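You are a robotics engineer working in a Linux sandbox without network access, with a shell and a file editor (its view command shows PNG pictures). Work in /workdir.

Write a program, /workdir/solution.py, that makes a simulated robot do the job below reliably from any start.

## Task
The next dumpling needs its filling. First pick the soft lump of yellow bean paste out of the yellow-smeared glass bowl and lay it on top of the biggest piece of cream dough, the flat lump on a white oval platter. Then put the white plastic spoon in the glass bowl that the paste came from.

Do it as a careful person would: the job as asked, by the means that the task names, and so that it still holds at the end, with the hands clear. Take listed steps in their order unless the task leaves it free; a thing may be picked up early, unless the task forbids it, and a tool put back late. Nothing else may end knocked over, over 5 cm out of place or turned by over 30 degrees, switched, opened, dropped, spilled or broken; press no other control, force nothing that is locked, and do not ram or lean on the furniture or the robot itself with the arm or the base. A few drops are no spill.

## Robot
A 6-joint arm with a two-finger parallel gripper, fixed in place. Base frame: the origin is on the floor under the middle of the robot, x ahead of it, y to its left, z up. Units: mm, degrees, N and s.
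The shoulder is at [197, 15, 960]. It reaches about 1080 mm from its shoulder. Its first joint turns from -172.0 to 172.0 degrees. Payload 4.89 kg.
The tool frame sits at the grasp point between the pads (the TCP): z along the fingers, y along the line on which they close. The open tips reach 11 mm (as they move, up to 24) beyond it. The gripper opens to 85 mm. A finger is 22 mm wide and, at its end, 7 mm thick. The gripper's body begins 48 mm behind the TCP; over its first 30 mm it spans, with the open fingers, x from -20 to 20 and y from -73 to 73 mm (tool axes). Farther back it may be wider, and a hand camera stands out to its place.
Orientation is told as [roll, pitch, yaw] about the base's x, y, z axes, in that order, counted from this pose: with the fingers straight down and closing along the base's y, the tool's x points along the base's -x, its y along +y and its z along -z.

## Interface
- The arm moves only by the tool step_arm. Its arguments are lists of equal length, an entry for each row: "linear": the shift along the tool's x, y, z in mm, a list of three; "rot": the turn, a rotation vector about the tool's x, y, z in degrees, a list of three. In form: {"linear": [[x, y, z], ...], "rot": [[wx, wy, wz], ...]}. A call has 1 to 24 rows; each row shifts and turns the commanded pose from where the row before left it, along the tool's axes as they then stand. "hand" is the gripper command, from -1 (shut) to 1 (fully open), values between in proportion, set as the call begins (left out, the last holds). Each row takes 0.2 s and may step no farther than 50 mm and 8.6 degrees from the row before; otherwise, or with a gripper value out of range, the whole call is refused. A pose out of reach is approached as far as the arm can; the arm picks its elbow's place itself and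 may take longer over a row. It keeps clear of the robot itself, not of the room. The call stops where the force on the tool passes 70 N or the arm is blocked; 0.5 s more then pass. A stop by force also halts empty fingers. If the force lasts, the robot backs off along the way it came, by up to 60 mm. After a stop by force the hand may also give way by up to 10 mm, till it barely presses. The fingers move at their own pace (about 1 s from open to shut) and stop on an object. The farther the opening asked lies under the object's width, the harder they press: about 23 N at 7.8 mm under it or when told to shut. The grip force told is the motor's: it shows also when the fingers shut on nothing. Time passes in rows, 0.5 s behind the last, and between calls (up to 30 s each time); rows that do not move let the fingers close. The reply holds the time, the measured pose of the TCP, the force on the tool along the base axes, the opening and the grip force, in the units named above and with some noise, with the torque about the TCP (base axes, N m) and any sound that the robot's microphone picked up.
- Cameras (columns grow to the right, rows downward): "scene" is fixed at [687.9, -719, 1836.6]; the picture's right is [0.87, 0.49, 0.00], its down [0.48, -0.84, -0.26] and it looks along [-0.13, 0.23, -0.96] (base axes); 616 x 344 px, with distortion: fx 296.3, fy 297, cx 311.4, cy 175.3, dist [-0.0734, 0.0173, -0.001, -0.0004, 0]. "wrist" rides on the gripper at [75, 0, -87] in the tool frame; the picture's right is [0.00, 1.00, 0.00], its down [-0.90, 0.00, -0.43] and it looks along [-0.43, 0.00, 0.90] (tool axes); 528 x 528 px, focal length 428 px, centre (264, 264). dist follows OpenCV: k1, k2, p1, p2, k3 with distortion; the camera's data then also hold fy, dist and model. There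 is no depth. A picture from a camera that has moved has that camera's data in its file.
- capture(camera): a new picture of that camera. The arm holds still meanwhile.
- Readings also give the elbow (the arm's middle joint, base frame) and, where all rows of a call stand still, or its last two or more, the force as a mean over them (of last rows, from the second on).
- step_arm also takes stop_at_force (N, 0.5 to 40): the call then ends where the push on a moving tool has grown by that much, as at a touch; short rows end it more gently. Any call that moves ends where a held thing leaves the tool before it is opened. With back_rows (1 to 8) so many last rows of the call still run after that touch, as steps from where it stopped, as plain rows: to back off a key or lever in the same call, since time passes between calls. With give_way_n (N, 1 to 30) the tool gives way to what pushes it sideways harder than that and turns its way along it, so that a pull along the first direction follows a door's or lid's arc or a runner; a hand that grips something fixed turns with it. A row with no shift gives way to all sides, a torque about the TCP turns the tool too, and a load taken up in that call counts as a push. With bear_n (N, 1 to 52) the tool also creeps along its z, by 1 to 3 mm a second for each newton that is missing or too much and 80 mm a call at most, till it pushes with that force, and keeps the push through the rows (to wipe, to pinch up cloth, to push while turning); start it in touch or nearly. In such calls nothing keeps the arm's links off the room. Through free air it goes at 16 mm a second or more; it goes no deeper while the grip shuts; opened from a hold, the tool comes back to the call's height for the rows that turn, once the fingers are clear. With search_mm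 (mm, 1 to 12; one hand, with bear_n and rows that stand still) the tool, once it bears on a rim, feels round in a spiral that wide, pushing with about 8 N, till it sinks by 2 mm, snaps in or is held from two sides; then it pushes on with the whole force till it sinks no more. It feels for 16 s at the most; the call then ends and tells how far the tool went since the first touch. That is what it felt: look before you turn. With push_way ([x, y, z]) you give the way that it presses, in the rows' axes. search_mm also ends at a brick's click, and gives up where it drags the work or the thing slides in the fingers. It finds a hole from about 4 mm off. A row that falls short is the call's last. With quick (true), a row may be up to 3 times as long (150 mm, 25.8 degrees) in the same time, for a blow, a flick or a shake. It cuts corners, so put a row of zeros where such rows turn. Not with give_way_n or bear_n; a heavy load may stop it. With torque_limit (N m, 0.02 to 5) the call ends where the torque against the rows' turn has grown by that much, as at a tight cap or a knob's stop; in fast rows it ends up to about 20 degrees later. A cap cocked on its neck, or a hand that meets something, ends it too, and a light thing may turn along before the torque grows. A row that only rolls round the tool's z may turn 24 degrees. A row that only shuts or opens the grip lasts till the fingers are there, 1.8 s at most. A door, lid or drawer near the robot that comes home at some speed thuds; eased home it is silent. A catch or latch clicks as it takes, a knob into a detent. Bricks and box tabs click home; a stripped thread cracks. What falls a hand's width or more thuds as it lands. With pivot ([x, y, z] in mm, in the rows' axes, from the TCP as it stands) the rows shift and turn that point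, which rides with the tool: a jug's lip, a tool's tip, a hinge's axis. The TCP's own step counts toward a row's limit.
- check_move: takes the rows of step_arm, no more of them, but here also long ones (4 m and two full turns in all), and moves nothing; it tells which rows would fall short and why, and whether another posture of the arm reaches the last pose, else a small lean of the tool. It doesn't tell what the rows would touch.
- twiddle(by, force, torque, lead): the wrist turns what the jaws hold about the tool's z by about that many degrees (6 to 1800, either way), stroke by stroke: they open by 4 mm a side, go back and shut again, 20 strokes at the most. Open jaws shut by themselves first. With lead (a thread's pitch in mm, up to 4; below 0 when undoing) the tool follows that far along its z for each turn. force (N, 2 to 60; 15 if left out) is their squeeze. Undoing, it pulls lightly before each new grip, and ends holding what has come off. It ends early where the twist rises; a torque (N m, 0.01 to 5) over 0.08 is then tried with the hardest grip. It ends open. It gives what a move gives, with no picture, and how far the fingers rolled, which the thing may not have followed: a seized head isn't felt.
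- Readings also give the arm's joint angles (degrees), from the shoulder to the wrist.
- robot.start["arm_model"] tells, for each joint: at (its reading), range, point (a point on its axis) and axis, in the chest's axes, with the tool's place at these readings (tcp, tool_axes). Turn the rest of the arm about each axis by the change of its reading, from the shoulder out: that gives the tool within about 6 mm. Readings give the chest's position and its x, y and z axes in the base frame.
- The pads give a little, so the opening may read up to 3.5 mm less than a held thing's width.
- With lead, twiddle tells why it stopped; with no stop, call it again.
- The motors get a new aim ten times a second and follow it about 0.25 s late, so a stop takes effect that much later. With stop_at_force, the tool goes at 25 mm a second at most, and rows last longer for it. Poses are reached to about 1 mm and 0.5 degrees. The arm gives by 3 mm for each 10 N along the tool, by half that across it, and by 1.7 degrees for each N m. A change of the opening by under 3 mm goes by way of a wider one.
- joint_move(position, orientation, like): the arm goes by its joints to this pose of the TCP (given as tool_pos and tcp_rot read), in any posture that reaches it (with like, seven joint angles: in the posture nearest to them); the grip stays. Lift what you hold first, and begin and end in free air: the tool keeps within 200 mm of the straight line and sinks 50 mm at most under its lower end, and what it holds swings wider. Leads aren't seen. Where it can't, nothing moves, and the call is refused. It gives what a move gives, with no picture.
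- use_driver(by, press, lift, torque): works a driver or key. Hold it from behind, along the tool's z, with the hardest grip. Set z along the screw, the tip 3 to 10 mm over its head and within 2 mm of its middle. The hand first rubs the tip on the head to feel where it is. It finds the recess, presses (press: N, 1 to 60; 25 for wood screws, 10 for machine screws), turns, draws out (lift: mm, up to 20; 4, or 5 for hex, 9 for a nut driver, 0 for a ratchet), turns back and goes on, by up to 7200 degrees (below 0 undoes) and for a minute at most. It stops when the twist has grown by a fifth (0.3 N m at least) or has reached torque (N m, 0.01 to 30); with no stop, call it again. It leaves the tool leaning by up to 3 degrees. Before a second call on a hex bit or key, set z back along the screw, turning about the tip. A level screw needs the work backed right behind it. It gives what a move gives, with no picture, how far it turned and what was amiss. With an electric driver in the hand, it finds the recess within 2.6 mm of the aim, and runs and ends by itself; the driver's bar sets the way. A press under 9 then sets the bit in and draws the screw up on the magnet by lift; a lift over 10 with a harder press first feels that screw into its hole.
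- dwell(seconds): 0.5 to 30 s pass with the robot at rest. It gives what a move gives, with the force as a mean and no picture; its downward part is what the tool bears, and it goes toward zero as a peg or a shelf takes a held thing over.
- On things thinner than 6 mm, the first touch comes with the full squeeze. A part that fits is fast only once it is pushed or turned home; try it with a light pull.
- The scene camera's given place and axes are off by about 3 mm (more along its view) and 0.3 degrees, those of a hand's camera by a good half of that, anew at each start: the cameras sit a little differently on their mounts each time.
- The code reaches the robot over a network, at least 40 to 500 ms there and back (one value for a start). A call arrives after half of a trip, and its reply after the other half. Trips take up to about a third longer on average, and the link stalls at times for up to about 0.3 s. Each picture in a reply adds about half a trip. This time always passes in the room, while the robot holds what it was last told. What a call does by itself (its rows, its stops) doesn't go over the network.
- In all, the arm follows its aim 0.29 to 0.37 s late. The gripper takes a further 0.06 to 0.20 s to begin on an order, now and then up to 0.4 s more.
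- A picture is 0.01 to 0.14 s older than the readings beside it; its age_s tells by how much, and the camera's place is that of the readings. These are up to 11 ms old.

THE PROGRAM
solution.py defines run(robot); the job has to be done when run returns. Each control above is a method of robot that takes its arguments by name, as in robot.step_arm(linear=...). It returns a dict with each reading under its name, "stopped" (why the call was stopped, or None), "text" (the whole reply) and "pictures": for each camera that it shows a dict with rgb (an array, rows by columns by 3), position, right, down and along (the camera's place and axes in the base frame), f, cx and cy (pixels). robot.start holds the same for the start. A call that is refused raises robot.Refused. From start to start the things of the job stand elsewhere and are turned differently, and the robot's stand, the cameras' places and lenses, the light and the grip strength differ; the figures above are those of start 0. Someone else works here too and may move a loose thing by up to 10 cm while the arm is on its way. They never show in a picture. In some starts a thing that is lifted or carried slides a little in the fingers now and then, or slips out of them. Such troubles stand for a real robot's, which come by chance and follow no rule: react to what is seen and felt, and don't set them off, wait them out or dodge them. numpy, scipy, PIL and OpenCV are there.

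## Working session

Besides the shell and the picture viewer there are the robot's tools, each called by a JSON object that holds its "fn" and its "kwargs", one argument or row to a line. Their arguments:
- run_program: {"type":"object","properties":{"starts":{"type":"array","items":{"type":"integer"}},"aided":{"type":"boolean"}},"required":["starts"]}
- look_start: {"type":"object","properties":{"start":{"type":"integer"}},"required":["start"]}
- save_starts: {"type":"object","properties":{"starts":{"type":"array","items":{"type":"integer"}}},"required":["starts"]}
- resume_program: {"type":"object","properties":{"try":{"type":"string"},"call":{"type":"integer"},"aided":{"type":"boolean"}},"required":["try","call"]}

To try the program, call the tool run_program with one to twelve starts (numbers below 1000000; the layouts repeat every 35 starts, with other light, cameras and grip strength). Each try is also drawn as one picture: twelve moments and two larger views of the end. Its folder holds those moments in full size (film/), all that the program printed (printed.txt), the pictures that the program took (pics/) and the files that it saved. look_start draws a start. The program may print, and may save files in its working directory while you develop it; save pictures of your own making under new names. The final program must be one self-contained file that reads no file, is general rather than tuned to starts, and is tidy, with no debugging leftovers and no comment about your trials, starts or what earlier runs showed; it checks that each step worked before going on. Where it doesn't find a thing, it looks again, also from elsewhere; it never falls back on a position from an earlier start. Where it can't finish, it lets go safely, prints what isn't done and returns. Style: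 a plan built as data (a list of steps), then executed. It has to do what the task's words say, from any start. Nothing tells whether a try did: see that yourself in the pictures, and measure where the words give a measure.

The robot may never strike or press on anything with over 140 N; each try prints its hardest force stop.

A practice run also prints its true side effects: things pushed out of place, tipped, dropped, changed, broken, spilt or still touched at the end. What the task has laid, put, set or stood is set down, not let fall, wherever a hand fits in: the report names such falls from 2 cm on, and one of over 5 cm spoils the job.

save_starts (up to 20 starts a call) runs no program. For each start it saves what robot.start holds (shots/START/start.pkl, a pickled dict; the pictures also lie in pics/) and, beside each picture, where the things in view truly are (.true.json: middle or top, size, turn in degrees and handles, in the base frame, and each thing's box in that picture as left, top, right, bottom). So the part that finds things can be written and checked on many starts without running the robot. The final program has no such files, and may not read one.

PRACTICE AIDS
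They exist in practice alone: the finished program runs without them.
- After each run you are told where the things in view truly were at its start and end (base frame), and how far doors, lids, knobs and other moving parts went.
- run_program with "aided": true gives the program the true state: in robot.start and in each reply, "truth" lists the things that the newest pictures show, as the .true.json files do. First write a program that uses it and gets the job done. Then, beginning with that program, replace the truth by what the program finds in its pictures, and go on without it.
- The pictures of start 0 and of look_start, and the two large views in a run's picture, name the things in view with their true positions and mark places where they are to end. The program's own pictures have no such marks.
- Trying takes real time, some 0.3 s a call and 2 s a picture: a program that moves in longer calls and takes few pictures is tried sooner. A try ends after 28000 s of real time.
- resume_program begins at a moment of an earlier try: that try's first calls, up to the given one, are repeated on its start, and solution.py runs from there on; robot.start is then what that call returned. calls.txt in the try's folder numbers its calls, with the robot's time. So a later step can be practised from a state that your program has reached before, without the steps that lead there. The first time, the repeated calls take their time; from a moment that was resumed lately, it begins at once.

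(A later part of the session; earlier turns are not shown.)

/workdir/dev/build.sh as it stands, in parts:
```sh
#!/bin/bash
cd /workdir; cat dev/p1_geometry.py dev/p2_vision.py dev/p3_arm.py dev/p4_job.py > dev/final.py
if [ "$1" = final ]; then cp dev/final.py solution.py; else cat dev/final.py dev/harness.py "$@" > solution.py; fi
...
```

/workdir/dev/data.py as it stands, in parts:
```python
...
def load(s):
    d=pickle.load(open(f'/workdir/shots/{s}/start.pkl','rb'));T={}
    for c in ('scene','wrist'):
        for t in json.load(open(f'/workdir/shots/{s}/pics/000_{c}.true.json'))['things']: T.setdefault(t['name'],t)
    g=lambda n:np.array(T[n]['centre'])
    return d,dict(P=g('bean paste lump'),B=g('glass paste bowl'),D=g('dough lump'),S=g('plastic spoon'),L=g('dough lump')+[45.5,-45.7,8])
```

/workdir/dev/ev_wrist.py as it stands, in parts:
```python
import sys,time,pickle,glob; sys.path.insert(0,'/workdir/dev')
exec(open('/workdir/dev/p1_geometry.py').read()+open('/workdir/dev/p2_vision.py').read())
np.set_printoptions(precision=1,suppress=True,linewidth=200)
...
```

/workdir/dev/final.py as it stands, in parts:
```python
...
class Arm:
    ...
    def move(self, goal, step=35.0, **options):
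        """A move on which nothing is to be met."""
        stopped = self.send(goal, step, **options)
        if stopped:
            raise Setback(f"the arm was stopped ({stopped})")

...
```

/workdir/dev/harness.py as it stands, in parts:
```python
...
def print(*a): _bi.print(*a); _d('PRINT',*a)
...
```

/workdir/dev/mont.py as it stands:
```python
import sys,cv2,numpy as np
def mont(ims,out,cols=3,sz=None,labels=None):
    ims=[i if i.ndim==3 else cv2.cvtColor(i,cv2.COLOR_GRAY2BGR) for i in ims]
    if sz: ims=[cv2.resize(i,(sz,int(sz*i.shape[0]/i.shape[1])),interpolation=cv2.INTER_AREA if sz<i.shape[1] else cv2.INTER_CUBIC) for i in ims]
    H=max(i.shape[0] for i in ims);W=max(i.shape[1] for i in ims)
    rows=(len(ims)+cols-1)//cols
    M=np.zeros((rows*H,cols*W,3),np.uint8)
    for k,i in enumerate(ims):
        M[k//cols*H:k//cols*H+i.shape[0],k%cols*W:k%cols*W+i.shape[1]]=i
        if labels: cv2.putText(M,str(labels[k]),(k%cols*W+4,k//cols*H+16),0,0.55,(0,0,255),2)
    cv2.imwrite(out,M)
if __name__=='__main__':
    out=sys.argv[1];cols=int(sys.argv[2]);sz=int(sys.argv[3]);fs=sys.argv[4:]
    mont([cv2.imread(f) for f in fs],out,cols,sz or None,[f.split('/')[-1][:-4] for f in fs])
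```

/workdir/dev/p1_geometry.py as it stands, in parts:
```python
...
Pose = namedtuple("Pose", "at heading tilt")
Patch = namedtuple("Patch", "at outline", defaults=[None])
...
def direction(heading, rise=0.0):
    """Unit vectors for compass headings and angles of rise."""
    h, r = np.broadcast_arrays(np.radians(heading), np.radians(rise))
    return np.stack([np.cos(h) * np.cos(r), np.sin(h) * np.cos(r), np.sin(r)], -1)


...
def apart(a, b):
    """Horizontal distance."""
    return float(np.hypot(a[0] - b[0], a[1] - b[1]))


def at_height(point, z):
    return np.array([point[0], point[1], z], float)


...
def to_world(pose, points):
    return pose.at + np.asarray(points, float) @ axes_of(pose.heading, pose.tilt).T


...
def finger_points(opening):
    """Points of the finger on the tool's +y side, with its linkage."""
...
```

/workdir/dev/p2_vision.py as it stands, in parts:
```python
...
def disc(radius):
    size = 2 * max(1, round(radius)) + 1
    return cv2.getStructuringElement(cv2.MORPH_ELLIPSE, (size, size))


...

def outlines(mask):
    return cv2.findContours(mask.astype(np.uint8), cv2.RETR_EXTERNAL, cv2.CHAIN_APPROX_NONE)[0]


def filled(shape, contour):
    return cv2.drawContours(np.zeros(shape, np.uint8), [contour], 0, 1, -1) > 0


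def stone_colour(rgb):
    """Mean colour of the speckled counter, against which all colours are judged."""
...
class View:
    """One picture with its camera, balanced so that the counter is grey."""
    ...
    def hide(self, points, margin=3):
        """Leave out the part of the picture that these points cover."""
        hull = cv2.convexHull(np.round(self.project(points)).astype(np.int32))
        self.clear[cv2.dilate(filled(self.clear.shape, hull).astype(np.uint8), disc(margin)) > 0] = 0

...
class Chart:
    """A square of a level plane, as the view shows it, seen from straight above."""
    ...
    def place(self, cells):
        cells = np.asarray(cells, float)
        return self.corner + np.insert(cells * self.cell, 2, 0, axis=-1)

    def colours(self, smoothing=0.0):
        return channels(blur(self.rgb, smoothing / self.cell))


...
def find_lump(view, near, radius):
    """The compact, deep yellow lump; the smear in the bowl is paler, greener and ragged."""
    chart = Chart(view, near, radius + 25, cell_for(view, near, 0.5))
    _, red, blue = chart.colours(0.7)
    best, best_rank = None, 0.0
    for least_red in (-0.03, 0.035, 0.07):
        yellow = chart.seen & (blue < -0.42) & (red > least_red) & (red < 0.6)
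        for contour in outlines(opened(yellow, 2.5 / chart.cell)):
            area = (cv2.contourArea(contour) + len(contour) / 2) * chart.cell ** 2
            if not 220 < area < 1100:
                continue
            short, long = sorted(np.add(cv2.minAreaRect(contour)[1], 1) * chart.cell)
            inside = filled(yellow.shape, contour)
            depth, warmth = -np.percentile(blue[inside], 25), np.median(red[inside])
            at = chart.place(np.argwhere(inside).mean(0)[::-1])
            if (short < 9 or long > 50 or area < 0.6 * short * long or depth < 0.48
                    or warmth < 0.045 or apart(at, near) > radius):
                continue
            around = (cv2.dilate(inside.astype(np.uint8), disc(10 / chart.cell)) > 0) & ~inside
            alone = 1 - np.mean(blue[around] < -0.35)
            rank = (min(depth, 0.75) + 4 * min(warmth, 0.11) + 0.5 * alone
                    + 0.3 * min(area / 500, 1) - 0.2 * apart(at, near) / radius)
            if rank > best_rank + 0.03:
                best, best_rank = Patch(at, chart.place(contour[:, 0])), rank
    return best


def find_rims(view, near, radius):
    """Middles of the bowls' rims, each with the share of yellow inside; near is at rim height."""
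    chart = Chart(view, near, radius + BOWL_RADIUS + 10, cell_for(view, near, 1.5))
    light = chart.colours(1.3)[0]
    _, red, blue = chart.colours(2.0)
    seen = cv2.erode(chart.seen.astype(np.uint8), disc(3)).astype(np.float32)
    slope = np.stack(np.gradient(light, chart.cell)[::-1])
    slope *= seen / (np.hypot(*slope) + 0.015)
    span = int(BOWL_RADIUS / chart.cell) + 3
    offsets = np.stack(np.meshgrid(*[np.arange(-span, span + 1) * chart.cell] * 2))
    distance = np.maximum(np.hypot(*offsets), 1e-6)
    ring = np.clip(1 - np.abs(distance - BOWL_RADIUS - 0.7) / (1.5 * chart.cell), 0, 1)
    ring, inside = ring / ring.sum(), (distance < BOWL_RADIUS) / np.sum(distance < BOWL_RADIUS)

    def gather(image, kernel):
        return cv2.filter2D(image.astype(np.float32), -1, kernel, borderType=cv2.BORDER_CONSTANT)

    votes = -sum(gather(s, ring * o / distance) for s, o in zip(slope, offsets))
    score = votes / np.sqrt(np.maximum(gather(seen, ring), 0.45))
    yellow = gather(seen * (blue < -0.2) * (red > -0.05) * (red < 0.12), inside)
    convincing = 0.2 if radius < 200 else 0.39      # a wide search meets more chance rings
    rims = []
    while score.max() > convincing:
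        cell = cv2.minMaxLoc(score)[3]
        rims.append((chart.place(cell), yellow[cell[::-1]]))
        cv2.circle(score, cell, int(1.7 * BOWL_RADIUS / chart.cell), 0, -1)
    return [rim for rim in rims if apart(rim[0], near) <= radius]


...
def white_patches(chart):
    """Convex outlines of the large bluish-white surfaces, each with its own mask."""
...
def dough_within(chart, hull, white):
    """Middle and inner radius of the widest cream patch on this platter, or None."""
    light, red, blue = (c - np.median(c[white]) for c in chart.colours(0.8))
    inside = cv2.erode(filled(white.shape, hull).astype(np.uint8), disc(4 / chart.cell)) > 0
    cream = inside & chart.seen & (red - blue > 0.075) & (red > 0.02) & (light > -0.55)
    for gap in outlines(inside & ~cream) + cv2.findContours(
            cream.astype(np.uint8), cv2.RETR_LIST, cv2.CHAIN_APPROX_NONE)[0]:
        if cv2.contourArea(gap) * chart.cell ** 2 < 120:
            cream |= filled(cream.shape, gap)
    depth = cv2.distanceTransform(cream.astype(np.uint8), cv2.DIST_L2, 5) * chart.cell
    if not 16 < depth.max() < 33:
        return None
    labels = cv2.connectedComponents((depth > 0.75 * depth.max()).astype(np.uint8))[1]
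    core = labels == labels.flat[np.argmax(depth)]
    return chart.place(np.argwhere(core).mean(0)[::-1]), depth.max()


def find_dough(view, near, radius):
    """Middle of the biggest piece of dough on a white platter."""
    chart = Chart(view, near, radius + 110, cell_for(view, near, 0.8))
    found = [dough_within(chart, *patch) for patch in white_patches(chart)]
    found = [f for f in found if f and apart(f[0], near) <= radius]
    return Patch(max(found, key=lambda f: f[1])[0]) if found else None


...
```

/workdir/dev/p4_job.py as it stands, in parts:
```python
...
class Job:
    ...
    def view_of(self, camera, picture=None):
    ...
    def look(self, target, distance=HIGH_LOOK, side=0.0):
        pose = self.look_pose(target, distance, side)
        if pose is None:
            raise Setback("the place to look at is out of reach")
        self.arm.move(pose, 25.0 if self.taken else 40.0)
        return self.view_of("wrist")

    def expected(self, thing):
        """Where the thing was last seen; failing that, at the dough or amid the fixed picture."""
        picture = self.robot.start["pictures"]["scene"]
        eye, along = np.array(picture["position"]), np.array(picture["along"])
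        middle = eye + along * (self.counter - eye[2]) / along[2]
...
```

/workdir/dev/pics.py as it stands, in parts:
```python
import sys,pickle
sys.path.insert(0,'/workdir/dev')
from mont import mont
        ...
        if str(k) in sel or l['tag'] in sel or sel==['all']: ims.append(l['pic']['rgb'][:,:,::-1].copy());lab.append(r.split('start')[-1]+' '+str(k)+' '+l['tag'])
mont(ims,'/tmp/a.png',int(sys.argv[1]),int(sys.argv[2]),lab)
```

{"fn": "run_program", "kwargs": {
  "starts": [4],
  "aided": true
}}

```text
start 4: the program ran to its end; ended at 123 s after 58 calls; force stops 0; side effects: none; picture: runs/024_start4/film.png
truly, at the start (base frame, mm): bean paste lump middle [741.0, -489.0, 805.0]; dough lump middle [748.0, -207.0, 810.0]; plastic spoon middle [859.0, -227.0, 823.0], turned -174.0 degrees; glass paste bowl middle [677.0, -679.0, 832.0], turned -88.0 degrees; leaf shred middle [583.0, -388.0, 801.0]; leaf shred middle [588.0, -397.0, 801.0]; dinner plate middle [368.0, -749.0, 812.0], turned -135.0 degrees
truly, at the end (base frame, mm): bean paste lump middle [747.0, -204.0, 821.0]; dough lump middle [748.0, -207.0, 810.0]; plastic spoon middle [687.0, -687.0, 831.0], turned 133.0 degrees; glass paste bowl middle [678.0, -680.0, 832.0], turned -88.0 degrees; dough piece middle [776.0, -209.0, 811.0]; dough piece middle [784.0, -228.0, 811.0]; oval platter middle [793.0, -252.0, 818.0], turned -150.0 degrees; untied leaf parcel middle [842.0, -309.0, 810.0]; untied leaf parcel middle [810.0, -339.0, 811.0]; rice bowl middle [1049.0, -381.0, 826.0], turned -135.0 degrees; glass oil bowl middle [992.0, -508.0, 832.0], turned -135.0 degrees
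truly, parts that move: top island drawer unit drawer slides from 0 (shut) to 475 (open) mm: 0 at the start, 0 to 0 on the way, 0 at the end
Done: the paste lies on the dough and the spoon in the paste bowl.
```

{"fn": "run_program", "kwargs": {
  "starts": [11,14,8,24,2,44,45,20,10,1,5],
  "aided": true
}}

```text
start 11: the program ran to its end; ended at 120 s after 58 calls; force stops 0; side effects: none; picture: runs/025_start11/film.png
truly, at the start (base frame, mm): bean paste lump middle [741.0, -560.0, 805.0]; dough lump middle [748.0, -277.0, 810.0]; plastic spoon middle [859.0, -298.0, 823.0], turned -174.0 degrees; glass paste bowl middle [727.0, -759.0, 832.0], turned -174.0 degrees; dough piece middle [776.0, -280.0, 811.0]; dough piece middle [784.0, -298.0, 811.0]; oval platter middle [793.0, -323.0, 818.0], turned -150.0 degrees
truly, at the end (base frame, mm): bean paste lump middle [745.0, -276.0, 821.0]; dough lump middle [748.0, -277.0, 810.0]; plastic spoon middle [740.0, -774.0, 833.0], turned 131.0 degrees; glass paste bowl middle [727.0, -760.0, 832.0], turned -174.0 degrees; dough piece middle [776.0, -280.0, 811.0]; dough piece middle [784.0, -298.0, 811.0]; oval platter middle [793.0, -323.0, 818.0], turned -150.0 degrees; untied leaf parcel middle [842.0, -380.0, 810.0]; untied leaf parcel middle [810.0, -410.0, 811.0]; rice bowl middle [1049.0, -452.0, 826.0], turned -135.0 degrees; tied leaf parcel middle [1089.0, -185.0, 810.0]; glass oil bowl middle [992.0, -579.0, 832.0], turned -135.0 degrees
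truly, parts that move: top island drawer unit drawer slides from 0 (shut) to 475 (open) mm: 0 at the start, 0 to 0 on the way, 0 at the end
Done: the paste lies on the dough and the spoon in the paste bowl.

start 14: the program ran to its end; ended at 129 s after 60 calls; force stops 0; side effects: none; picture: runs/025_start14/film.png
truly, at the start (base frame, mm): bean paste lump middle [741.0, -489.0, 805.0]; dough lump middle [748.0, -207.0, 810.0]; plastic spoon middle [859.0, -227.0, 823.0], turned -174.0 degrees; glass paste bowl middle [638.0, -539.0, 832.0], turned -151.0 degrees; leaf shred middle [583.0, -388.0, 801.0]; leaf shred middle [588.0, -397.0, 801.0]
truly, at the end (base frame, mm): bean paste lump middle [747.0, -209.0, 821.0]; dough lump middle [748.0, -207.0, 810.0]; plastic spoon middle [649.0, -548.0, 832.0], turned 136.0 degrees; glass paste bowl middle [638.0, -539.0, 832.0], turned -151.0 degrees; dough piece middle [776.0, -209.0, 811.0]; dough piece middle [784.0, -228.0, 811.0]; oval platter middle [793.0, -252.0, 818.0], turned -150.0 degrees; untied leaf parcel middle [842.0, -309.0, 810.0]; untied leaf parcel middle [810.0, -339.0, 811.0]; rice bowl middle [1049.0, -381.0, 826.0], turned -135.0 degrees; tied leaf parcel middle [1089.0, -115.0, 810.0]; tied leaf parcel middle [1099.0, -147.0, 813.0]; leaf tie middle [1119.0, -189.0, 817.0]; glass oil bowl middle [992.0, -508.0, 832.0], turned -135.0 degrees
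truly, parts that move: top island drawer unit drawer slides from 0 (shut) to 475 (open) mm: 0 at the start, 0 to 0 on the way, 0 at the end
Done: the paste lies on the dough and the spoon in the paste bowl.

start 8: the program ran to its end; ended at 130 s after 76 calls; force stops 0; side effects: none; picture: runs/025_start8/film.png
truly, at the start (base frame, mm): bean paste lump middle [706.0, -595.0, 805.0]; dough lump middle [712.0, -313.0, 810.0]; plastic spoon middle [824.0, -334.0, 823.0], turned -174.0 degrees; glass paste bowl middle [615.0, -672.0, 832.0], turned 162.0 degrees; leaf shred middle [547.0, -494.0, 801.0]; leaf shred middle [553.0, -503.0, 801.0]
truly, at the end (base frame, mm): bean paste lump middle [712.0, -314.0, 821.0]; dough lump middle [712.0, -313.0, 810.0]; plastic spoon middle [623.0, -680.0, 831.0], turned 130.0 degrees; glass paste bowl middle [615.0, -672.0, 832.0], turned 162.0 degrees; dough piece middle [741.0, -315.0, 811.0]; dough piece middle [749.0, -334.0, 811.0]; oval platter middle [758.0, -358.0, 818.0], turned -150.0 degrees; untied leaf parcel middle [775.0, -445.0, 811.0]; untied leaf parcel middle [806.0, -416.0, 810.0]; leaf shred middle [553.0, -503.0, 801.0]; glass oil bowl middle [956.0, -614.0, 832.0], turned -135.0 degrees
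truly, parts that move: top island drawer unit drawer slides from 0 (shut) to 475 (open) mm: 0 at the start, 0 to 0 on the way, 0 at the end
Done: the paste lies on the dough and the spoon in the paste bowl.

start 24: the program ran to its end; ended at 136 s after 60 calls; force stops 0; side effects: none; picture: runs/025_start24/film.png
truly, at the start (base frame, mm): bean paste lump middle [671.0, -560.0, 805.0]; dough lump middle [677.0, -277.0, 810.0]; plastic spoon middle [788.0, -298.0, 823.0], turned -174.0 degrees; glass paste bowl middle [569.0, -626.0, 832.0], turned 91.0 degrees; dough piece middle [706.0, -280.0, 811.0]; dough piece middle [713.0, -298.0, 811.0]; oval platter middle [723.0, -323.0, 818.0], turned -151.0 degrees
truly, at the end (base frame, mm): bean paste lump middle [677.0, -280.0, 821.0]; dough lump middle [677.0, -277.0, 810.0]; plastic spoon middle [575.0, -634.0, 831.0], turned 129.0 degrees; glass paste bowl middle [569.0, -627.0, 832.0], turned 91.0 degrees; dough piece middle [706.0, -280.0, 811.0]; dough piece middle [713.0, -298.0, 811.0]; oval platter middle [723.0, -323.0, 818.0], turned -150.0 degrees; untied leaf parcel middle [771.0, -380.0, 810.0]; untied leaf parcel middle [739.0, -410.0, 811.0]; leaf shred middle [518.0, -468.0, 801.0]; rice bowl middle [978.0, -452.0, 826.0], turned -135.0 degrees; glass oil bowl middle [921.0, -579.0, 832.0], turned -135.0 degrees
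truly, parts that move: top island drawer unit drawer slides from 0 (shut) to 475 (open) mm: 0 at the start, 0 to 0 on the way, 0 at the end
Done: the paste lies on the dough and the spoon in the paste bowl.

start 2: the program ran to its end; ended at 112 s after 58 calls; force stops 0; side effects: none; picture: runs/025_start2/film.png
truly, at the start (base frame, mm): bean paste lump middle [777.0, -524.0, 805.0]; dough lump middle [783.0, -242.0, 810.0]; plastic spoon middle [894.0, -263.0, 823.0], turned -174.0 degrees; glass paste bowl middle [697.0, -717.0, 832.0], turned -106.0 degrees
truly, at the end (base frame, mm): bean paste lump middle [782.0, -243.0, 821.0]; dough lump middle [783.0, -242.0, 810.0]; plastic spoon middle [710.0, -732.0, 833.0], turned 132.0 degrees; glass paste bowl middle [698.0, -717.0, 832.0], turned -106.0 degrees; dough piece middle [812.0, -245.0, 811.0]; dough piece middle [820.0, -263.0, 811.0]; oval platter middle [829.0, -287.0, 818.0], turned -150.0 degrees; untied leaf parcel middle [877.0, -345.0, 810.0]; untied leaf parcel middle [845.0, -374.0, 811.0]; rice bowl middle [1084.0, -417.0, 826.0], turned -135.0 degrees; tied leaf parcel middle [1125.0, -150.0, 810.0]; tied leaf parcel middle [1135.0, -182.0, 813.0]; leaf tie middle [1154.0, -225.0, 817.0]; glass oil bowl middle [1027.0, -544.0, 832.0], turned -135.0 degrees; tied leaf parcel middle [1162.0, -153.0, 810.0]
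truly, parts that move: top island drawer unit drawer slides from 0 (shut) to 475 (open) mm: 0 at the start, 0 to 0 on the way, 0 at the end
Done: the paste lies on the dough and the spoon in the paste bowl.

start 44: the program ran to its end; ended at 110 s after 58 calls; force stops 0; side effects: none; picture: runs/025_start44/film.png
truly, at the start (base frame, mm): bean paste lump middle [741.0, -560.0, 805.0]; dough lump middle [748.0, -277.0, 810.0]; plastic spoon middle [859.0, -298.0, 823.0], turned -174.0 degrees; glass paste bowl middle [658.0, -753.0, 832.0], turned -56.0 degrees; dinner plate middle [368.0, -820.0, 812.0], turned -135.0 degrees
truly, at the end (base frame, mm): bean paste lump middle [746.0, -275.0, 821.0]; dough lump middle [748.0, -277.0, 810.0]; plastic spoon middle [670.0, -767.0, 832.0], turned 130.0 degrees; glass paste bowl middle [660.0, -754.0, 832.0], turned -57.0 degrees; dough piece middle [776.0, -280.0, 811.0]; dough piece middle [784.0, -299.0, 811.0]; oval platter middle [793.0, -323.0, 818.0], turned -150.0 degrees; untied leaf parcel middle [842.0, -380.0, 810.0]; untied leaf parcel middle [810.0, -410.0, 811.0]; rice bowl middle [1049.0, -452.0, 826.0], turned -135.0 degrees; tied leaf parcel middle [1089.0, -185.0, 810.0]; glass oil bowl middle [992.0, -579.0, 832.0], turned -135.0 degrees
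truly, parts that move: top island drawer unit drawer slides from 0 (shut) to 475 (open) mm: 0 at the start, 0 to 0 on the way, 0 at the end
Done: the paste lies on the dough and the spoon in the paste bowl.

start 45: the program ran to its end; ended at 133 s after 60 calls; force stops 0; side effects: none; picture: runs/025_start45/film.png
truly, at the start (base frame, mm): bean paste lump middle [671.0, -489.0, 805.0]; dough lump middle [677.0, -207.0, 810.0]; plastic spoon middle [788.0, -227.0, 823.0], turned -174.0 degrees; glass paste bowl middle [575.0, -539.0, 832.0], turned 18.0 degrees; dough piece middle [706.0, -209.0, 811.0]; dough piece middle [713.0, -228.0, 811.0]; oval platter middle [723.0, -252.0, 818.0], turned -150.0 degrees; untied leaf parcel middle [771.0, -309.0, 810.0]; untied leaf parcel middle [739.0, -339.0, 811.0]
truly, at the end (base frame, mm): bean paste lump middle [678.0, -209.0, 821.0]; dough lump middle [677.0, -207.0, 810.0]; plastic spoon middle [586.0, -548.0, 832.0], turned 134.0 degrees; glass paste bowl middle [575.0, -540.0, 832.0], turned 17.0 degrees; dough piece middle [706.0, -209.0, 811.0]; dough piece middle [714.0, -228.0, 811.0]; oval platter middle [723.0, -252.0, 818.0], turned -150.0 degrees; untied leaf parcel middle [771.0, -309.0, 810.0]; untied leaf parcel middle [739.0, -339.0, 811.0]; rice bowl middle [978.0, -381.0, 826.0], turned -135.0 degrees; glass oil bowl middle [921.0, -508.0, 832.0], turned -135.0 degrees
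truly, parts that move: top island drawer unit drawer slides from 0 (shut) to 475 (open) mm: 0 at the start, 0 to 0 on the way, 0 at the end
Done: the paste lies on the dough and the spoon in the paste bowl.

start 20: the program ran to its end; ended at 124 s after 60 calls; force stops 0; side effects: none; picture: runs/025_start20/film.png
truly, at the start (base frame, mm): bean paste lump middle [706.0, -525.0, 805.0]; dough lump middle [712.0, -242.0, 810.0]; plastic spoon middle [824.0, -263.0, 823.0], turned -174.0 degrees; glass paste bowl middle [670.0, -621.0, 832.0], turned -136.0 degrees; dough piece middle [741.0, -245.0, 811.0]; dough piece middle [749.0, -263.0, 811.0]; oval platter middle [758.0, -288.0, 818.0], turned -151.0 degrees
truly, at the end (base frame, mm): bean paste lump middle [709.0, -243.0, 821.0]; dough lump middle [712.0, -242.0, 810.0]; plastic spoon middle [676.0, -627.0, 830.0], turned 134.0 degrees; glass paste bowl middle [670.0, -621.0, 832.0], turned -136.0 degrees; dough piece middle [741.0, -245.0, 811.0]; dough piece middle [749.0, -263.0, 811.0]; oval platter middle [758.0, -288.0, 818.0], turned -151.0 degrees; untied leaf parcel middle [806.0, -345.0, 810.0]; untied leaf parcel middle [775.0, -375.0, 811.0]; rice bowl middle [1013.0, -417.0, 826.0], turned -135.0 degrees; glass oil bowl middle [956.0, -544.0, 832.0], turned -135.0 degrees
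truly, parts that move: top island drawer unit drawer slides from 0 (shut) to 475 (open) mm: 0 at the start, 0 to 0 on the way, 0 at the end
Done: the paste lies on the dough and the spoon in the paste bowl.

start 10: the program ran to its end; ended at 214 s after 149 calls; force stops 0; side effects: none; picture: runs/025_start10/film.png
truly, at the start (base frame, mm): bean paste lump middle [671.0, -489.0, 805.0]; dough lump middle [677.0, -207.0, 810.0]; plastic spoon middle [788.0, -227.0, 823.0], turned -174.0 degrees; glass paste bowl middle [575.0, -539.0, 832.0], turned 18.0 degrees; leaf shred middle [512.0, -388.0, 801.0]; leaf shred middle [518.0, -397.0, 801.0]
truly, at the end (base frame, mm): bean paste lump middle [682.0, -210.0, 821.0]; dough lump middle [677.0, -207.0, 810.0]; plastic spoon middle [584.0, -548.0, 831.0], turned 134.0 degrees; glass paste bowl middle [576.0, -540.0, 832.0], turned 17.0 degrees; dough piece middle [706.0, -209.0, 811.0]; dough piece middle [714.0, -228.0, 811.0]; oval platter middle [723.0, -252.0, 818.0], turned -150.0 degrees; untied leaf parcel middle [771.0, -309.0, 810.0]; untied leaf parcel middle [739.0, -339.0, 811.0]; rice bowl middle [978.0, -381.0, 826.0], turned -135.0 degrees; tied leaf parcel middle [1029.0, -147.0, 813.0]; glass oil bowl middle [921.0, -508.0, 832.0], turned -135.0 degrees
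truly, parts that move: top island drawer unit drawer slides from 0 (shut) to 475 (open) mm: 0 at the start, 0 to 0 on the way, 0 at the end
check again: the big piece of dough cannot be seen clearly
check again: the big piece of dough cannot be seen clearly
Done: the paste lies on the dough and the spoon in the paste bowl.

start 1: the program ran to its end; ended at 108 s after 58 calls; force stops 0; side effects: none; picture: runs/025_start1/film.png
truly, at the start (base frame, mm): bean paste lump middle [635.0, -524.0, 805.0]; dough lump middle [642.0, -242.0, 810.0]; plastic spoon middle [753.0, -263.0, 823.0], turned -174.0 degrees; glass paste bowl middle [523.0, -620.0, 832.0], turned -140.0 degrees; dough piece middle [670.0, -245.0, 811.0]; dough piece middle [678.0, -263.0, 811.0]; oval platter middle [687.0, -288.0, 818.0], turned -150.0 degrees; leaf shred middle [476.0, -424.0, 801.0]; leaf shred middle [482.0, -433.0, 801.0]; untied leaf parcel middle [704.0, -375.0, 811.0]; untied leaf parcel middle [736.0, -345.0, 810.0]
truly, at the end (base frame, mm): bean paste lump middle [639.0, -245.0, 821.0]; dough lump middle [642.0, -242.0, 810.0]; plastic spoon middle [528.0, -633.0, 832.0], turned 127.0 degrees; glass paste bowl middle [523.0, -620.0, 832.0], turned -140.0 degrees; dough piece middle [670.0, -245.0, 811.0]; dough piece middle [678.0, -263.0, 811.0]; oval platter middle [687.0, -288.0, 818.0], turned -150.0 degrees; untied leaf parcel middle [736.0, -345.0, 810.0]; untied leaf parcel middle [704.0, -375.0, 811.0]; rice bowl middle [943.0, -417.0, 826.0], turned -135.0 degrees; glass oil bowl middle [886.0, -544.0, 832.0], turned -135.0 degrees
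truly, parts that move: top island drawer unit drawer slides from 0 (shut) to 475 (open) mm: 0 at the start, 0 to 0 on the way, 0 at the end
Done: the paste lies on the dough and the spoon in the paste bowl.

start 5: the program ran to its end; ended at 114 s after 59 calls; force stops 0; side effects: none; picture: runs/025_start5/film.png
truly, at the start (base frame, mm): bean paste lump middle [706.0, -595.0, 805.0]; dough lump middle [712.0, -313.0, 810.0]; plastic spoon middle [824.0, -334.0, 823.0], turned -174.0 degrees; glass paste bowl middle [673.0, -719.0, 832.0], turned -42.0 degrees
truly, at the end (base frame, mm): bean paste lump middle [713.0, -313.0, 821.0]; dough lump middle [712.0, -313.0, 810.0]; plastic spoon middle [685.0, -729.0, 832.0], turned 131.0 degrees; glass paste bowl middle [673.0, -720.0, 832.0], turned -41.0 degrees; dough piece middle [741.0, -315.0, 811.0]; dough piece middle [749.0, -334.0, 811.0]; oval platter middle [758.0, -358.0, 818.0], turned -150.0 degrees; untied leaf parcel middle [775.0, -445.0, 811.0]; rice bowl middle [1013.0, -487.0, 826.0], turned -135.0 degrees; tied leaf parcel middle [1054.0, -221.0, 810.0]; tied leaf parcel middle [1064.0, -253.0, 813.0]; leaf tie middle [1083.0, -296.0, 817.0]; glass oil bowl middle [956.0, -614.0, 832.0], turned -135.0 degrees; tied leaf parcel middle [1091.0, -224.0, 810.0]
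truly, parts that move: second island drawer unit drawer slides from 0 (shut) to 475 (open) mm: 0 at the start, 0 to 0 on the way, 0 at the end; third island drawer unit drawer slides from 0 (shut) to 475 (open) mm: 0 at the start, 0 to 0 on the way, 0 at the end
Done: the paste lies on the dough and the spoon in the paste bowl.
```

```bash
cd /workdir; grep -n "spot.*None\|PRINT" runs/025_start8/debug.txt | cut -c1-170 | head -20; echo; grep -n "dough" runs/025_start10/debug.txt | cut -c1-170 | head -20;  python3 - <<'EOF'
import pickle
for r in ('025_start8','025_start10'):
    print([(k,l['tag'][:8],l['cam'][0]) for k,l in enumerate(pickle.load(open(f'/workdir/runs/{r}/log.pkl','rb')))][:30])
EOF
```

```text
69:       spot ('big piece of dough', array([ 711.3, -314.3,  812.1]), 120, '->', None)
78:       spot ('paste bowl', array([ 825.9, -334.7,  864.1]), 190, '->', None)
121:       spot ('big piece of dough', array([ 711.4, -324.6,  812.1]), 120, '->', None)
124:       spot ('big piece of dough', array([ 711.4, -324.6,  812.1]), 120, '->', None)
130:       spot ('big piece of dough', array([ 711.9, -324.8,  812.1]), 120, '->', None)
133:       spot ('big piece of dough', array([ 711.9, -324.8,  812.1]), 150, '->', None)
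135:       spot ('big piece of dough', array([ 711.9, -324.8,  812.1]), 750, '->', None)
138:       spot ('big piece of dough', array([ 871.9, -324.8,  812.1]), 150, '->', None)
144:PRINT Done: the paste lies on the dough and the spoon in the paste bowl.

2:      TRUE dough lump [677.0, -207.0, 810.0] None None
14:       spot ('big piece of dough', array([ 437.7, -367. ,  810. ]), 750, '->', (array([ 676.7, -205.6,  810. ]),))
54:       spot ('big piece of dough', array([ 676.7, -205.6,  811.8]), 120, '->', (array([ 672.1, -207.3,  811.8]),))
69:       spot ('big piece of dough', array([ 672.1, -207.3,  811.8]), 120, '->', None)
72:       spot ('big piece of dough', array([ 672.1, -207.3,  811.8]), 120, '->', None)
75:       spot ('big piece of dough', array([ 672.1, -207.3,  811.8]), 150, '->', (array([ 673.5, -217.8,  811.8]),))
78:       spot ('big piece of dough', array([ 673.5, -217.8,  811.8]), 120, '->', None)
81:       spot ('big piece of dough', array([ 673.5, -217.8,  811.8]), 150, '->', None)
83:       spot ('big piece of dough', array([ 673.5, -217.8,  811.8]), 750, '->', None)
86:       spot ('big piece of dough', array([ 833.5, -217.8,  811.8]), 150, '->', None)
88:       spot ('big piece of dough', array([ 673.5, -217.8,  811.8]), 750, '->', None)
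91:       spot ('big piece of dough', array([753.5, -79.2, 811.8]), 150, '->', None)
93:       spot ('big piece of dough', array([ 673.5, -217.8,  811.8]), 750, '->', (array([ 672.6, -207.7,  811.8]),))
96:       spot ('big piece of dough', array([ 672.6, -207.7,  811.8]), 120, '->', None)
99:       spot ('big piece of dough', array([ 672.6, -207.7,  811.8]), 150, '->', (array([ 673.5, -217.6,  811.8]),))
102:       spot ('big piece of dough', array([ 673.5, -217.6,  811.8]), 120, '->', (array([ 673.2, -217.8,  811.8]),))
151:       spot ('big piece of dough', array([ 673.2, -217.8,  811.8]), 120, '->', None)
154:       spot ('big piece of dough', array([ 673.2, -217.8,  811.8]), 120, '->', None)
157:       spot ('big piece of dough', array([ 673.2, -217.8,  811.8]), 150, '->', None)
159:       spot ('big piece of dough', array([ 673.2, -217.8,  811.8]), 750, '->', None)
[(0, 'survey', 'w'), (1, 'survey', 'w'), (2, 'pick_pas', 'w'), (3, 'pick_pas', 'w'), (4, 'pick_pas', 'w'), (5, 'pick_pas', 'w'), (6, 'lay_past', 'w'), (7, 'lay_past', 'w'), (8, 'lay_past', 'w'), (9, 'check_pa', 'w'), (10, 'check_pa', 'w'), (11, 'pick_spo', 'w'), (12, 'pick_spo', 'w'), (13, 'pick_spo', 's'), (14, 'pick_spo', 'w'), (15, 'put_spoo', 'w'), (16, 'check_sp', 'w'), (17, 'check_pa', 'w'), (18, 'check_pa', 'w'), (19, 'check_pa', 'w'), (20, 'check_pa', 'w'), (21, 'check_pa', 'w'), (22, 'check_pa', 's'), (23, 'check_pa', 'w'), (24, 'check_pa', 's'), (25, 'check_pa', 'w')]
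[(0, 'survey', 'w'), (1, 'survey', 'w'), (2, 'pick_pas', 'w'), (3, 'pick_pas', 'w'), (4, 'pick_pas', 'w'), (5, 'pick_pas', 'w'), (6, 'lay_past', 'w'), (7, 'lay_past', 'w'), (8, 'lay_past', 'w'), (9, 'check_pa', 'w'), (10, 'check_pa', 'w'), (11, 'check_pa', 'w'), (12, 'check_pa', 'w'), (13, 'check_pa', 'w'), (14, 'check_pa', 's'), (15, 'check_pa', 'w'), (16, 'check_pa', 's'), (17, 'check_pa', 'w'), (18, 'check_pa', 's'), (19, 'check_pa', 'w'), (20, 'check_pa', 'w'), (21, 'check_pa', 'w'), (22, 'pick_spo', 'w'), (23, 'pick_spo', 'w'), (24, 'pick_spo', 's'), (25, 'pick_spo', 'w'), (26, 'put_spoo', 'w'), (27, 'check_sp', 'w'), (28, 'check_pa', 'w'), (29, 'check_pa', 'w')]
```

```bash
cd /workdir; cat > /tmp/t8.py <<'EOF'
import sys,time,pickle,glob; sys.path.insert(0,'/workdir/dev')
exec(open('/workdir/dev/p1_geometry.py').read()+open('/workdir/dev/p2_vision.py').read())
from mont import mont
ims=[];lab=[]
for r,ks in (('025_start8',(9,10)),('025_start10',(9,11)),('025_start20',(9,)),('025_start11',(9,))):
    log=pickle.load(open(f'/workdir/runs/{r}/log.pkl','rb')); stone=stone_colour(log[0]['pic']['rgb'])
    for k in ks:
        l=log[k]; v=View(l['pic'],stone); D=at_height(l['truth']['dough lump']['centre'],812)
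        ch=Chart(v,D,230,0.8)
        for hull,white in white_patches(ch):
            light, red, blue = (c - np.median(c[white]) for c in ch.colours(0.8))
            cream = ch.seen & (red - blue > 0.075) & (red > 0.02) & (light > -0.55)
            im=np.clip(ch.rgb[...,::-1],0,255).astype(np.uint8); m=np.repeat(cream[...,None],3,2).astype(np.uint8)*255
            m[light<=-0.55]=(0,0,255); m[red<=0.02]//=2
            c=slice(288-70,288+70)
            ims.append(np.vstack([im[c,c],m[c,c]]));lab.append(r); print(r,k,dough_within(ch,hull,white))
cv2.imwrite('/tmp/a.png',cv2.resize(np.hstack(ims),None,fx=1.8,fy=1.8))
EOF
python3 /tmp/t8.py
```

```text
025_start8 9 None
025_start8 10 (array([ 711.35345912, -324.13710692,  812.        ]), np.float32(17.430079))
025_start10 9 (array([ 672.92095808, -217.41197605,  812.        ]), np.float32(17.6))
025_start10 11 (array([ 673.2617284 , -217.39506173,  812.        ]), np.float32(17.592558))
025_start20 9 (array([ 713.2 , -252.05,  812.  ]), np.float32(17.91504))
025_start11 9 (array([ 744.53753582, -277.79426934,  812.        ]), np.float32(20.452717))
```

View /tmp/a.png

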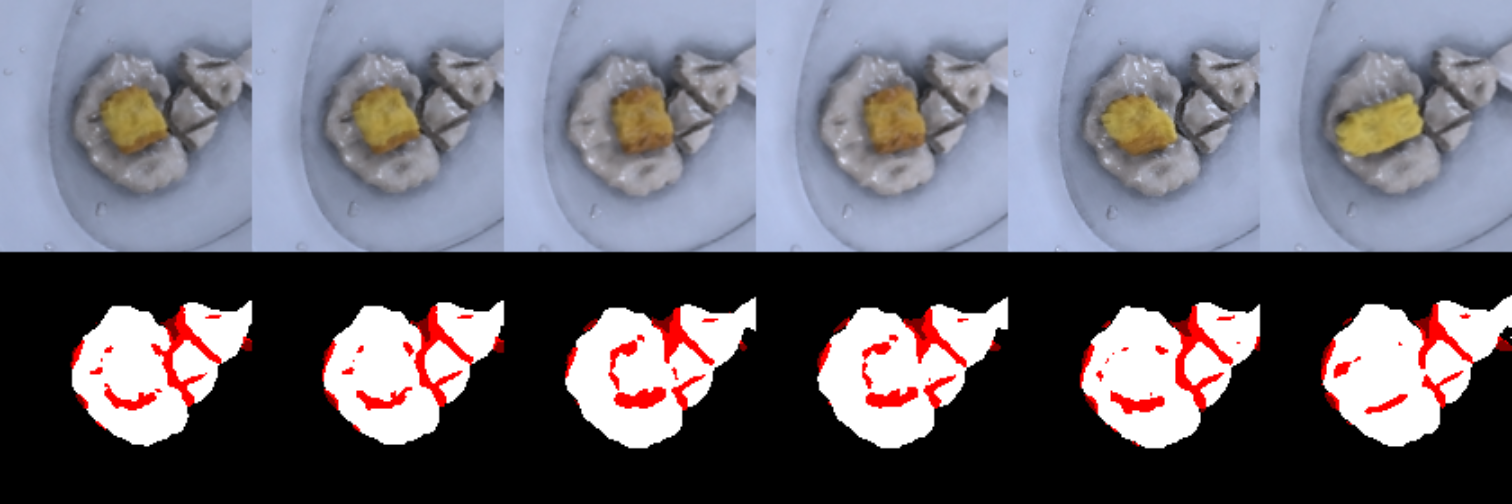

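```bash
cd /workdir; python3 - <<'EOF'
p='dev/p2_vision.py'; s=open(p).read()
s=s.replace('''    """Middle and inner radius of the widest cream patch on this platter, or None."""''','''    """Middle and inner radius of the widest cream patch on this platter, paste included."""''')
s=s.replace("""    cream = inside & chart.seen & (red - blue > 0.075) & (red > 0.02) & (light > -0.55)
    for gap in outlines(inside & ~cream) + cv2.findContours(
            cream.astype(np.uint8), cv2.RETR_LIST, cv2.CHAIN_APPROX_NONE)[0]:
""","""    paste = cv2.dilate(((red - blue > 0.6) & (red > 0.08)).astype(np.uint8), disc(2 / chart.cell))
    cream = ((red - blue > 0.075) & (red > 0.02) & (light > -0.55)) | (paste > 0)
    cream &= inside & chart.seen
    for gap in cv2.findContours(cream.astype(np.uint8), cv2.RETR_LIST, cv2.CHAIN_APPROX_NONE)[0]:
""")
open(p,'w').write(s)
p='dev/p4_job.py'; s=open(p).read()
s=s.replace("""        self.arm.move(pose, 25.0 if self.taken else 40.0)
        return self.view_of("wrist")
""","""        self.arm.move(pose, 25.0 if self.taken else 40.0)
        view = self.view_of("wrist")
        if self.taken:
            half = self.arm.opening / 2
            view.hide(to_world(self.arm.pose, list(product((-22, 22), (-half, half), (12, 28)))))
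        return view
""")
open(p,'w').write(s)
EOF
cat > /tmp/t9.py <<'EOF'
import sys,time,pickle,glob; sys.path.insert(0,'/workdir/dev')
exec(open('/workdir/dev/p1_geometry.py').read()+open('/workdir/dev/p2_vision.py').read())
np.set_printoptions(legacy='1.25',precision=1,suppress=True,linewidth=200)
R={}
for r in sorted(glob.glob('/workdir/runs/0'+sys.argv[1]+'_start*')):
    log=pickle.load(open(r+'/log.pkl','rb')); stone={}
    s=pickle.load(open('/workdir/shots/%d/start.pkl'%int(r.split('start')[1]),'rb'))['pictures']['scene'] if int(r.split('start')[1])<115 else None
    if s: stone['scene']=stone_colour(s['rgb'])
    prev=None
    for k,l in enumerate(log[:45]):
        c=l['cam']; stone.setdefault(c,stone_colour(l['pic']['rgb'])) if c not in stone else 0
        v=View(l['pic'],stone[c]); D=at_height(l['truth']['dough lump']['centre'],812)
        P=Pose(np.array(l['p']),l['rpy'][2],-l['rpy'][1])
        if c=='wrist':
            if l['tag'] not in('lay_paste','check_paste') or apart(P.at,D)>45: continue
            if l['tag']=='lay_paste' and apart(P.at,D)<12: continue
            for s in (1,-1): v.hide(to_world(P,finger_points(l['width'])*[1,s,1]))
            if l['tag']=='lay_paste':
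                h=l['width']/2; v.hide(to_world(P,list(product((-22,22),(-h,h),(12,28)))))
        f=find_dough(v,D,120)
        R.setdefault((l['tag'] if c=='wrist' else 'scene'),[]).append((r[-11:],k,None if f is None else (f.at-D)[:2]))
for t,L in R.items():
    E=np.array([e for _,_,e in L if e is not None])
    print(t,len(L),'none',[(a,b) for a,b,e in L if e is None][:12],'mean',E.mean(0),'sd',E.std(0),'big',[(a,b,e) for a,b,e in L if e is not None and np.linalg.norm(e)>7][:8])
EOF
python3 /tmp/t9.py "[12][456]"
```

```text
Traceback (most recent call last):
  File "/tmp/t9.py", line 6, in <module>
    log=pickle.load(open(r+'/log.pkl','rb')); stone={}
                    ~~~~^^^^^^^^^^^^^^^^^^^
FileNotFoundError: [Errno 2] No such file or directory: '/workdir/runs/015_start12/log.pkl'
```

```bash
cd /workdir; rm -rf runs/015_start12 runs/01[789]_* runs/02[012]_*; python3 /tmp/t9.py "[12][456]"
```

```text
lay_paste 33 none [] mean [-3.4  0.9] sd [1.8 1.6] big [('016_start10', 7, array([-6.6,  2.3])), ('016_start10', 19, array([-6.6,  2.6]))]
check_paste 72 none [] mean [-1.5 -0.7] sd [1.8 2.7] big [('016_start11', 25, array([-3.8, -9.9])), ('/016_start2', 9, array([-1. , -7.9])), ('/025_start1', 16, array([ -1.2, -13.8]))]
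scene 81 none [('014_start12', 11), ('014_start16', 11), ('016_start14', 12), ('/016_start2', 12), ('016_start20', 17), ('016_start44', 3), ('016_start45', 12), ('016_start49', 12), ('/025_start1', 12), ('025_start10', 14), ('025_start10', 16), ('025_start10', 31)] mean [ 0.7 -0.3] sd [3.1 4.6] big [('016_start10', 11, array([-0.7, -7.5])), ('016_start45', 16, array([3.2, 7. ])), ('016_start45', 25, array([3.2, 6.7])), ('016_start45', 31, array([3. , 6.4])), ('016_start45', 34, array([3.2, 6.7])), ('016_start45', 37, array([3.2, 6.6])), ('016_start45', 40, array([3.3, 7. ])), ('016_start45', 43, array([3.3, 6.6]))]
```

```bash
cd /workdir; cat > /tmp/t8.py <<'EOF'
import sys,time,pickle,glob; sys.path.insert(0,'/workdir/dev')
exec(open('/workdir/dev/p1_geometry.py').read()+open('/workdir/dev/p2_vision.py').read().replace("    depth = cv2.distanceTransform","    G['m']=cream.copy()\n    depth = cv2.distanceTransform"))
G={}
ims=[]
for r,ks in eval(sys.argv[1]):
    log=pickle.load(open(f'/workdir/runs/{r}/log.pkl','rb')); stone=stone_colour(log[0]['pic']['rgb'])
    for k in ks:
        l=log[k]; v=View(l['pic'],stone); D=at_height(l['truth']['dough lump']['centre'],812)
        P=Pose(np.array(l['p']),l['rpy'][2],-l['rpy'][1])
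        for s in (1,-1): v.hide(to_world(P,finger_points(l['width'])*[1,s,1]))
        ch=Chart(v,D,230,0.8)
        for hull,white in white_patches(ch):
            res=dough_within(ch,hull,white)
            light, red, blue = (c - np.median(c[white]) for c in ch.colours(0.8))
            im=np.clip(ch.rgb[...,::-1],0,255).astype(np.uint8); m=np.repeat(G['m'][...,None],3,2).astype(np.uint8)*255
            m[(light<=-0.55)&~G['m']]=(0,0,255)
            c=slice(288-70,288+70)
            ims.append(np.vstack([im[c,c],m[c,c]])); print(r,k,res and (res[0]-D,res[1]))
cv2.imwrite('/tmp/a.png',cv2.resize(np.hstack(ims),None,fx=1.8,fy=1.8))
EOF
python3 /tmp/t8.py "(('025_start1',(9,16)),('016_start2',(9,)),('016_start11',(25,)),('025_start10',(9,)))"
```

```text
025_start1 9 (array([-1.02696629, -6.28539326,  0.        ]), np.float32(19.187597))
025_start1 16 (array([ -1.21616162, -13.84242424,   0.        ]), np.float32(17.575197))
016_start2 9 (array([-1.00627803, -7.88699552,  0.        ]), np.float32(19.177677))
016_start11 25 (array([-3.80977778, -9.86133333,  0.        ]), np.float32(19.195036))
025_start10 9 (array([-2.11736527,  0.99161677,  0.        ]), np.float32(22.692717))
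```

View /tmp/a.png

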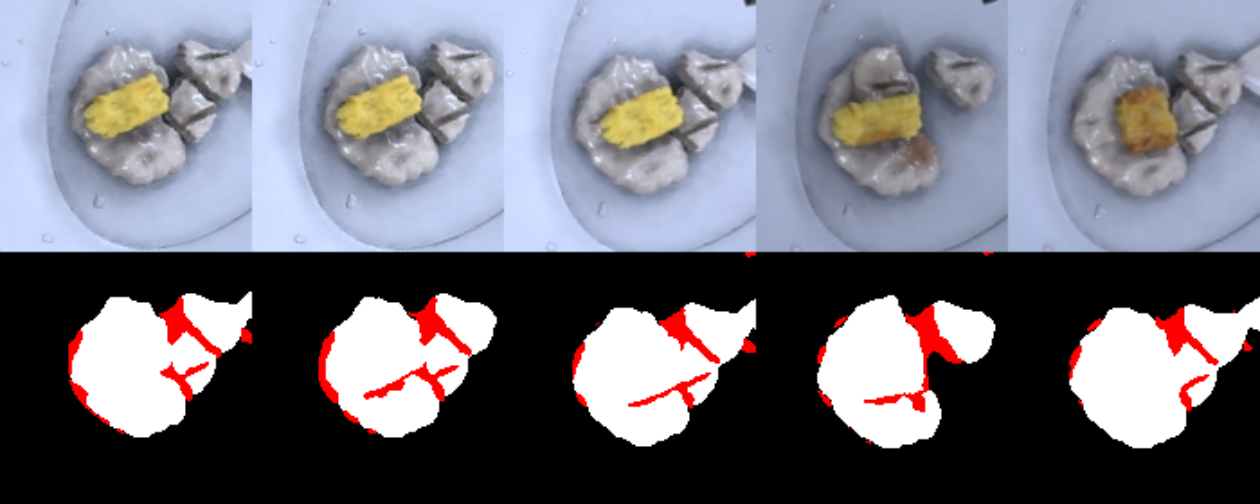

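```bash
cd /workdir; python3 - <<'EOF'
p='dev/p1_geometry.py'; s=open(p).read()
s=s.replace('''def at_height(point, z):''','''def breadth(points, heading):
    """Extent of the points across this heading."""
    return np.ptp(points @ direction(heading + 90))


def long_axis(points):
    return min(range(0, 180, 3), key=lambda heading: breadth(points, heading))


def at_height(point, z):''')
open(p,'w').write(s)
p='dev/p2_vision.py'; s=open(p).read()
s=s.replace('''    """Middle and inner radius of the widest cream patch on this platter, paste included."""''','''    """Inner radius and core of the widest cream patch on this platter, paste included."""''')
s=s.replace("paste = cv2.dilate(((red - blue > 0.6) & (red > 0.08)).astype(np.uint8), disc(2 / chart.cell))","paste = grown((red - blue > 0.6) & (red > 0.08), 4.5 / chart.cell)")
s=s.replace("| (paste > 0)","| paste")
s=s.replace('''def outlines(mask):''','''def grown(mask, radius):
    return cv2.dilate(mask.astype(np.uint8), disc(radius)) > 0


def outlines(mask):''')
s=s.replace("around = (cv2.dilate(inside.astype(np.uint8), disc(10 / chart.cell)) > 0) & ~inside","around = grown(inside, 10 / chart.cell) & ~inside")
s=s.replace("self.clear[cv2.dilate(filled(self.clear.shape, hull).astype(np.uint8), disc(margin)) > 0] = 0","self.clear[grown(filled(self.clear.shape, hull), margin)] = 0")
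s=s.replace("inside = cv2.erode(filled(white.shape, hull).astype(np.uint8), disc(4 / chart.cell)) > 0","inside = ~grown(~filled(white.shape, hull), 4 / chart.cell)")
s=s.replace("seen = cv2.erode(chart.seen.astype(np.uint8), disc(3)).astype(np.float32)","seen = ~grown(~chart.seen, 3)")
s=s.replace("""    core = labels == labels.flat[np.argmax(depth)]
    return chart.place(np.argwhere(core).mean(0)[::-1]), depth.max()
""","""    core = chart.place(np.argwhere(labels == labels.flat[np.argmax(depth)])[:, ::-1])
    return depth.max(), Patch(core.mean(0), core)
""")
s=s.replace("""    found = [f for f in found if f and apart(f[0], near) <= radius]
    return Patch(max(found, key=lambda f: f[1])[0]) if found else None
""","""    found = [f for f in found if f and apart(f[1].at, near) <= radius]
    return max(found, key=lambda f: f[0])[1] if found else None
""")
open(p,'w').write(s)
EOF
sed -i 's/None if f is None else (f.at-D)\[:2\]))/None if f is None else (f.at-D)[:2])); AX.setdefault(l["tag"]+c,[]).append(f and long_axis(f.outline))/; s/^R={}/R={};AX={}/' /tmp/t9.py; echo 'print(AX["lay_pastewrist"])' >> /tmp/t9.py; python3 /tmp/t9.py "[12][456]" | cut -c1-600; python3 -c "
import json;print([t for t in json.load(open('/workdir/shots/11/pics/000_wrist.true.json'))['things'] if 'dough' in t['name']])"
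```

```text
lay_paste 33 none [] mean [-3.4  0.9] sd [1.8 1.6] big [('016_start10', 7, array([-6.6,  2.3])), ('016_start10', 19, array([-6.6,  2.6]))]
check_paste 72 none [] mean [-0.4 -0.3] sd [2.  1.5] big []
scene 81 none [('014_start12', 11), ('014_start16', 11), ('016_start14', 12), ('/016_start2', 12), ('016_start20', 17), ('016_start44', 3), ('016_start45', 12), ('016_start49', 12), ('/025_start1', 12), ('025_start10', 16), ('025_start10', 33), ('025_start10', 43)] mean [ 1.6 -0. ] sd [2.9 5. ] big [('016_start10', 11, array([-0.7, -7.5])), ('016_start11', 21, array([-5.2,  4.7])), ('/016_start2', 16, array([ 6.4, -3.6])), ('/016_start2', 21, array([ 6.1, -3.7])), ('/016_start2', 24, array([ 6. , -3.7])), ('/016_start2', 27, array([ 6.2, -3.6])), ('/016_start2', 30, array([ 6.2, -3.8])), ('/01
[78, 78, 63, 63, 72, 72, 72, 69, 69, 75, 60, 72, 66, 69, 69, 66, 81, 69, 75, 72, 63, 75, 60, 72, 69, 75, 69, 69, 63, 69, 72, 63, 63]
[{'name': 'dough lump', 'centre': [748.0, -277.0, 810.0], 'corners': [[756.0, -306.0, 810.0], [773.0, -256.0, 809.0], [743.0, -252.0, 810.0], [726.0, -293.0, 810.0]], 'top_z': 817.0, 'box': [99, 396, 122, 427]}, {'name': 'dough piece', 'centre': [776.0, -280.0, 811.0], 'corners': [[773.0, -295.0, 808.0], [787.0, -278.0, 810.0], [778.0, -266.0, 811.0], [766.0, -283.0, 812.0]], 'top_z': 818.0, 'box': [92, 426, 105, 440]}, {'name': 'dough piece', 'centre': [784.0, -298.0, 811.0], 'corners': [[797.0, -301.0, 810.0], [789.0, -285.0, 809.0], [771.0, -306.0, 809.0], [777.0, -312.0, 809.0]], 'top_z': 819.0}]
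```

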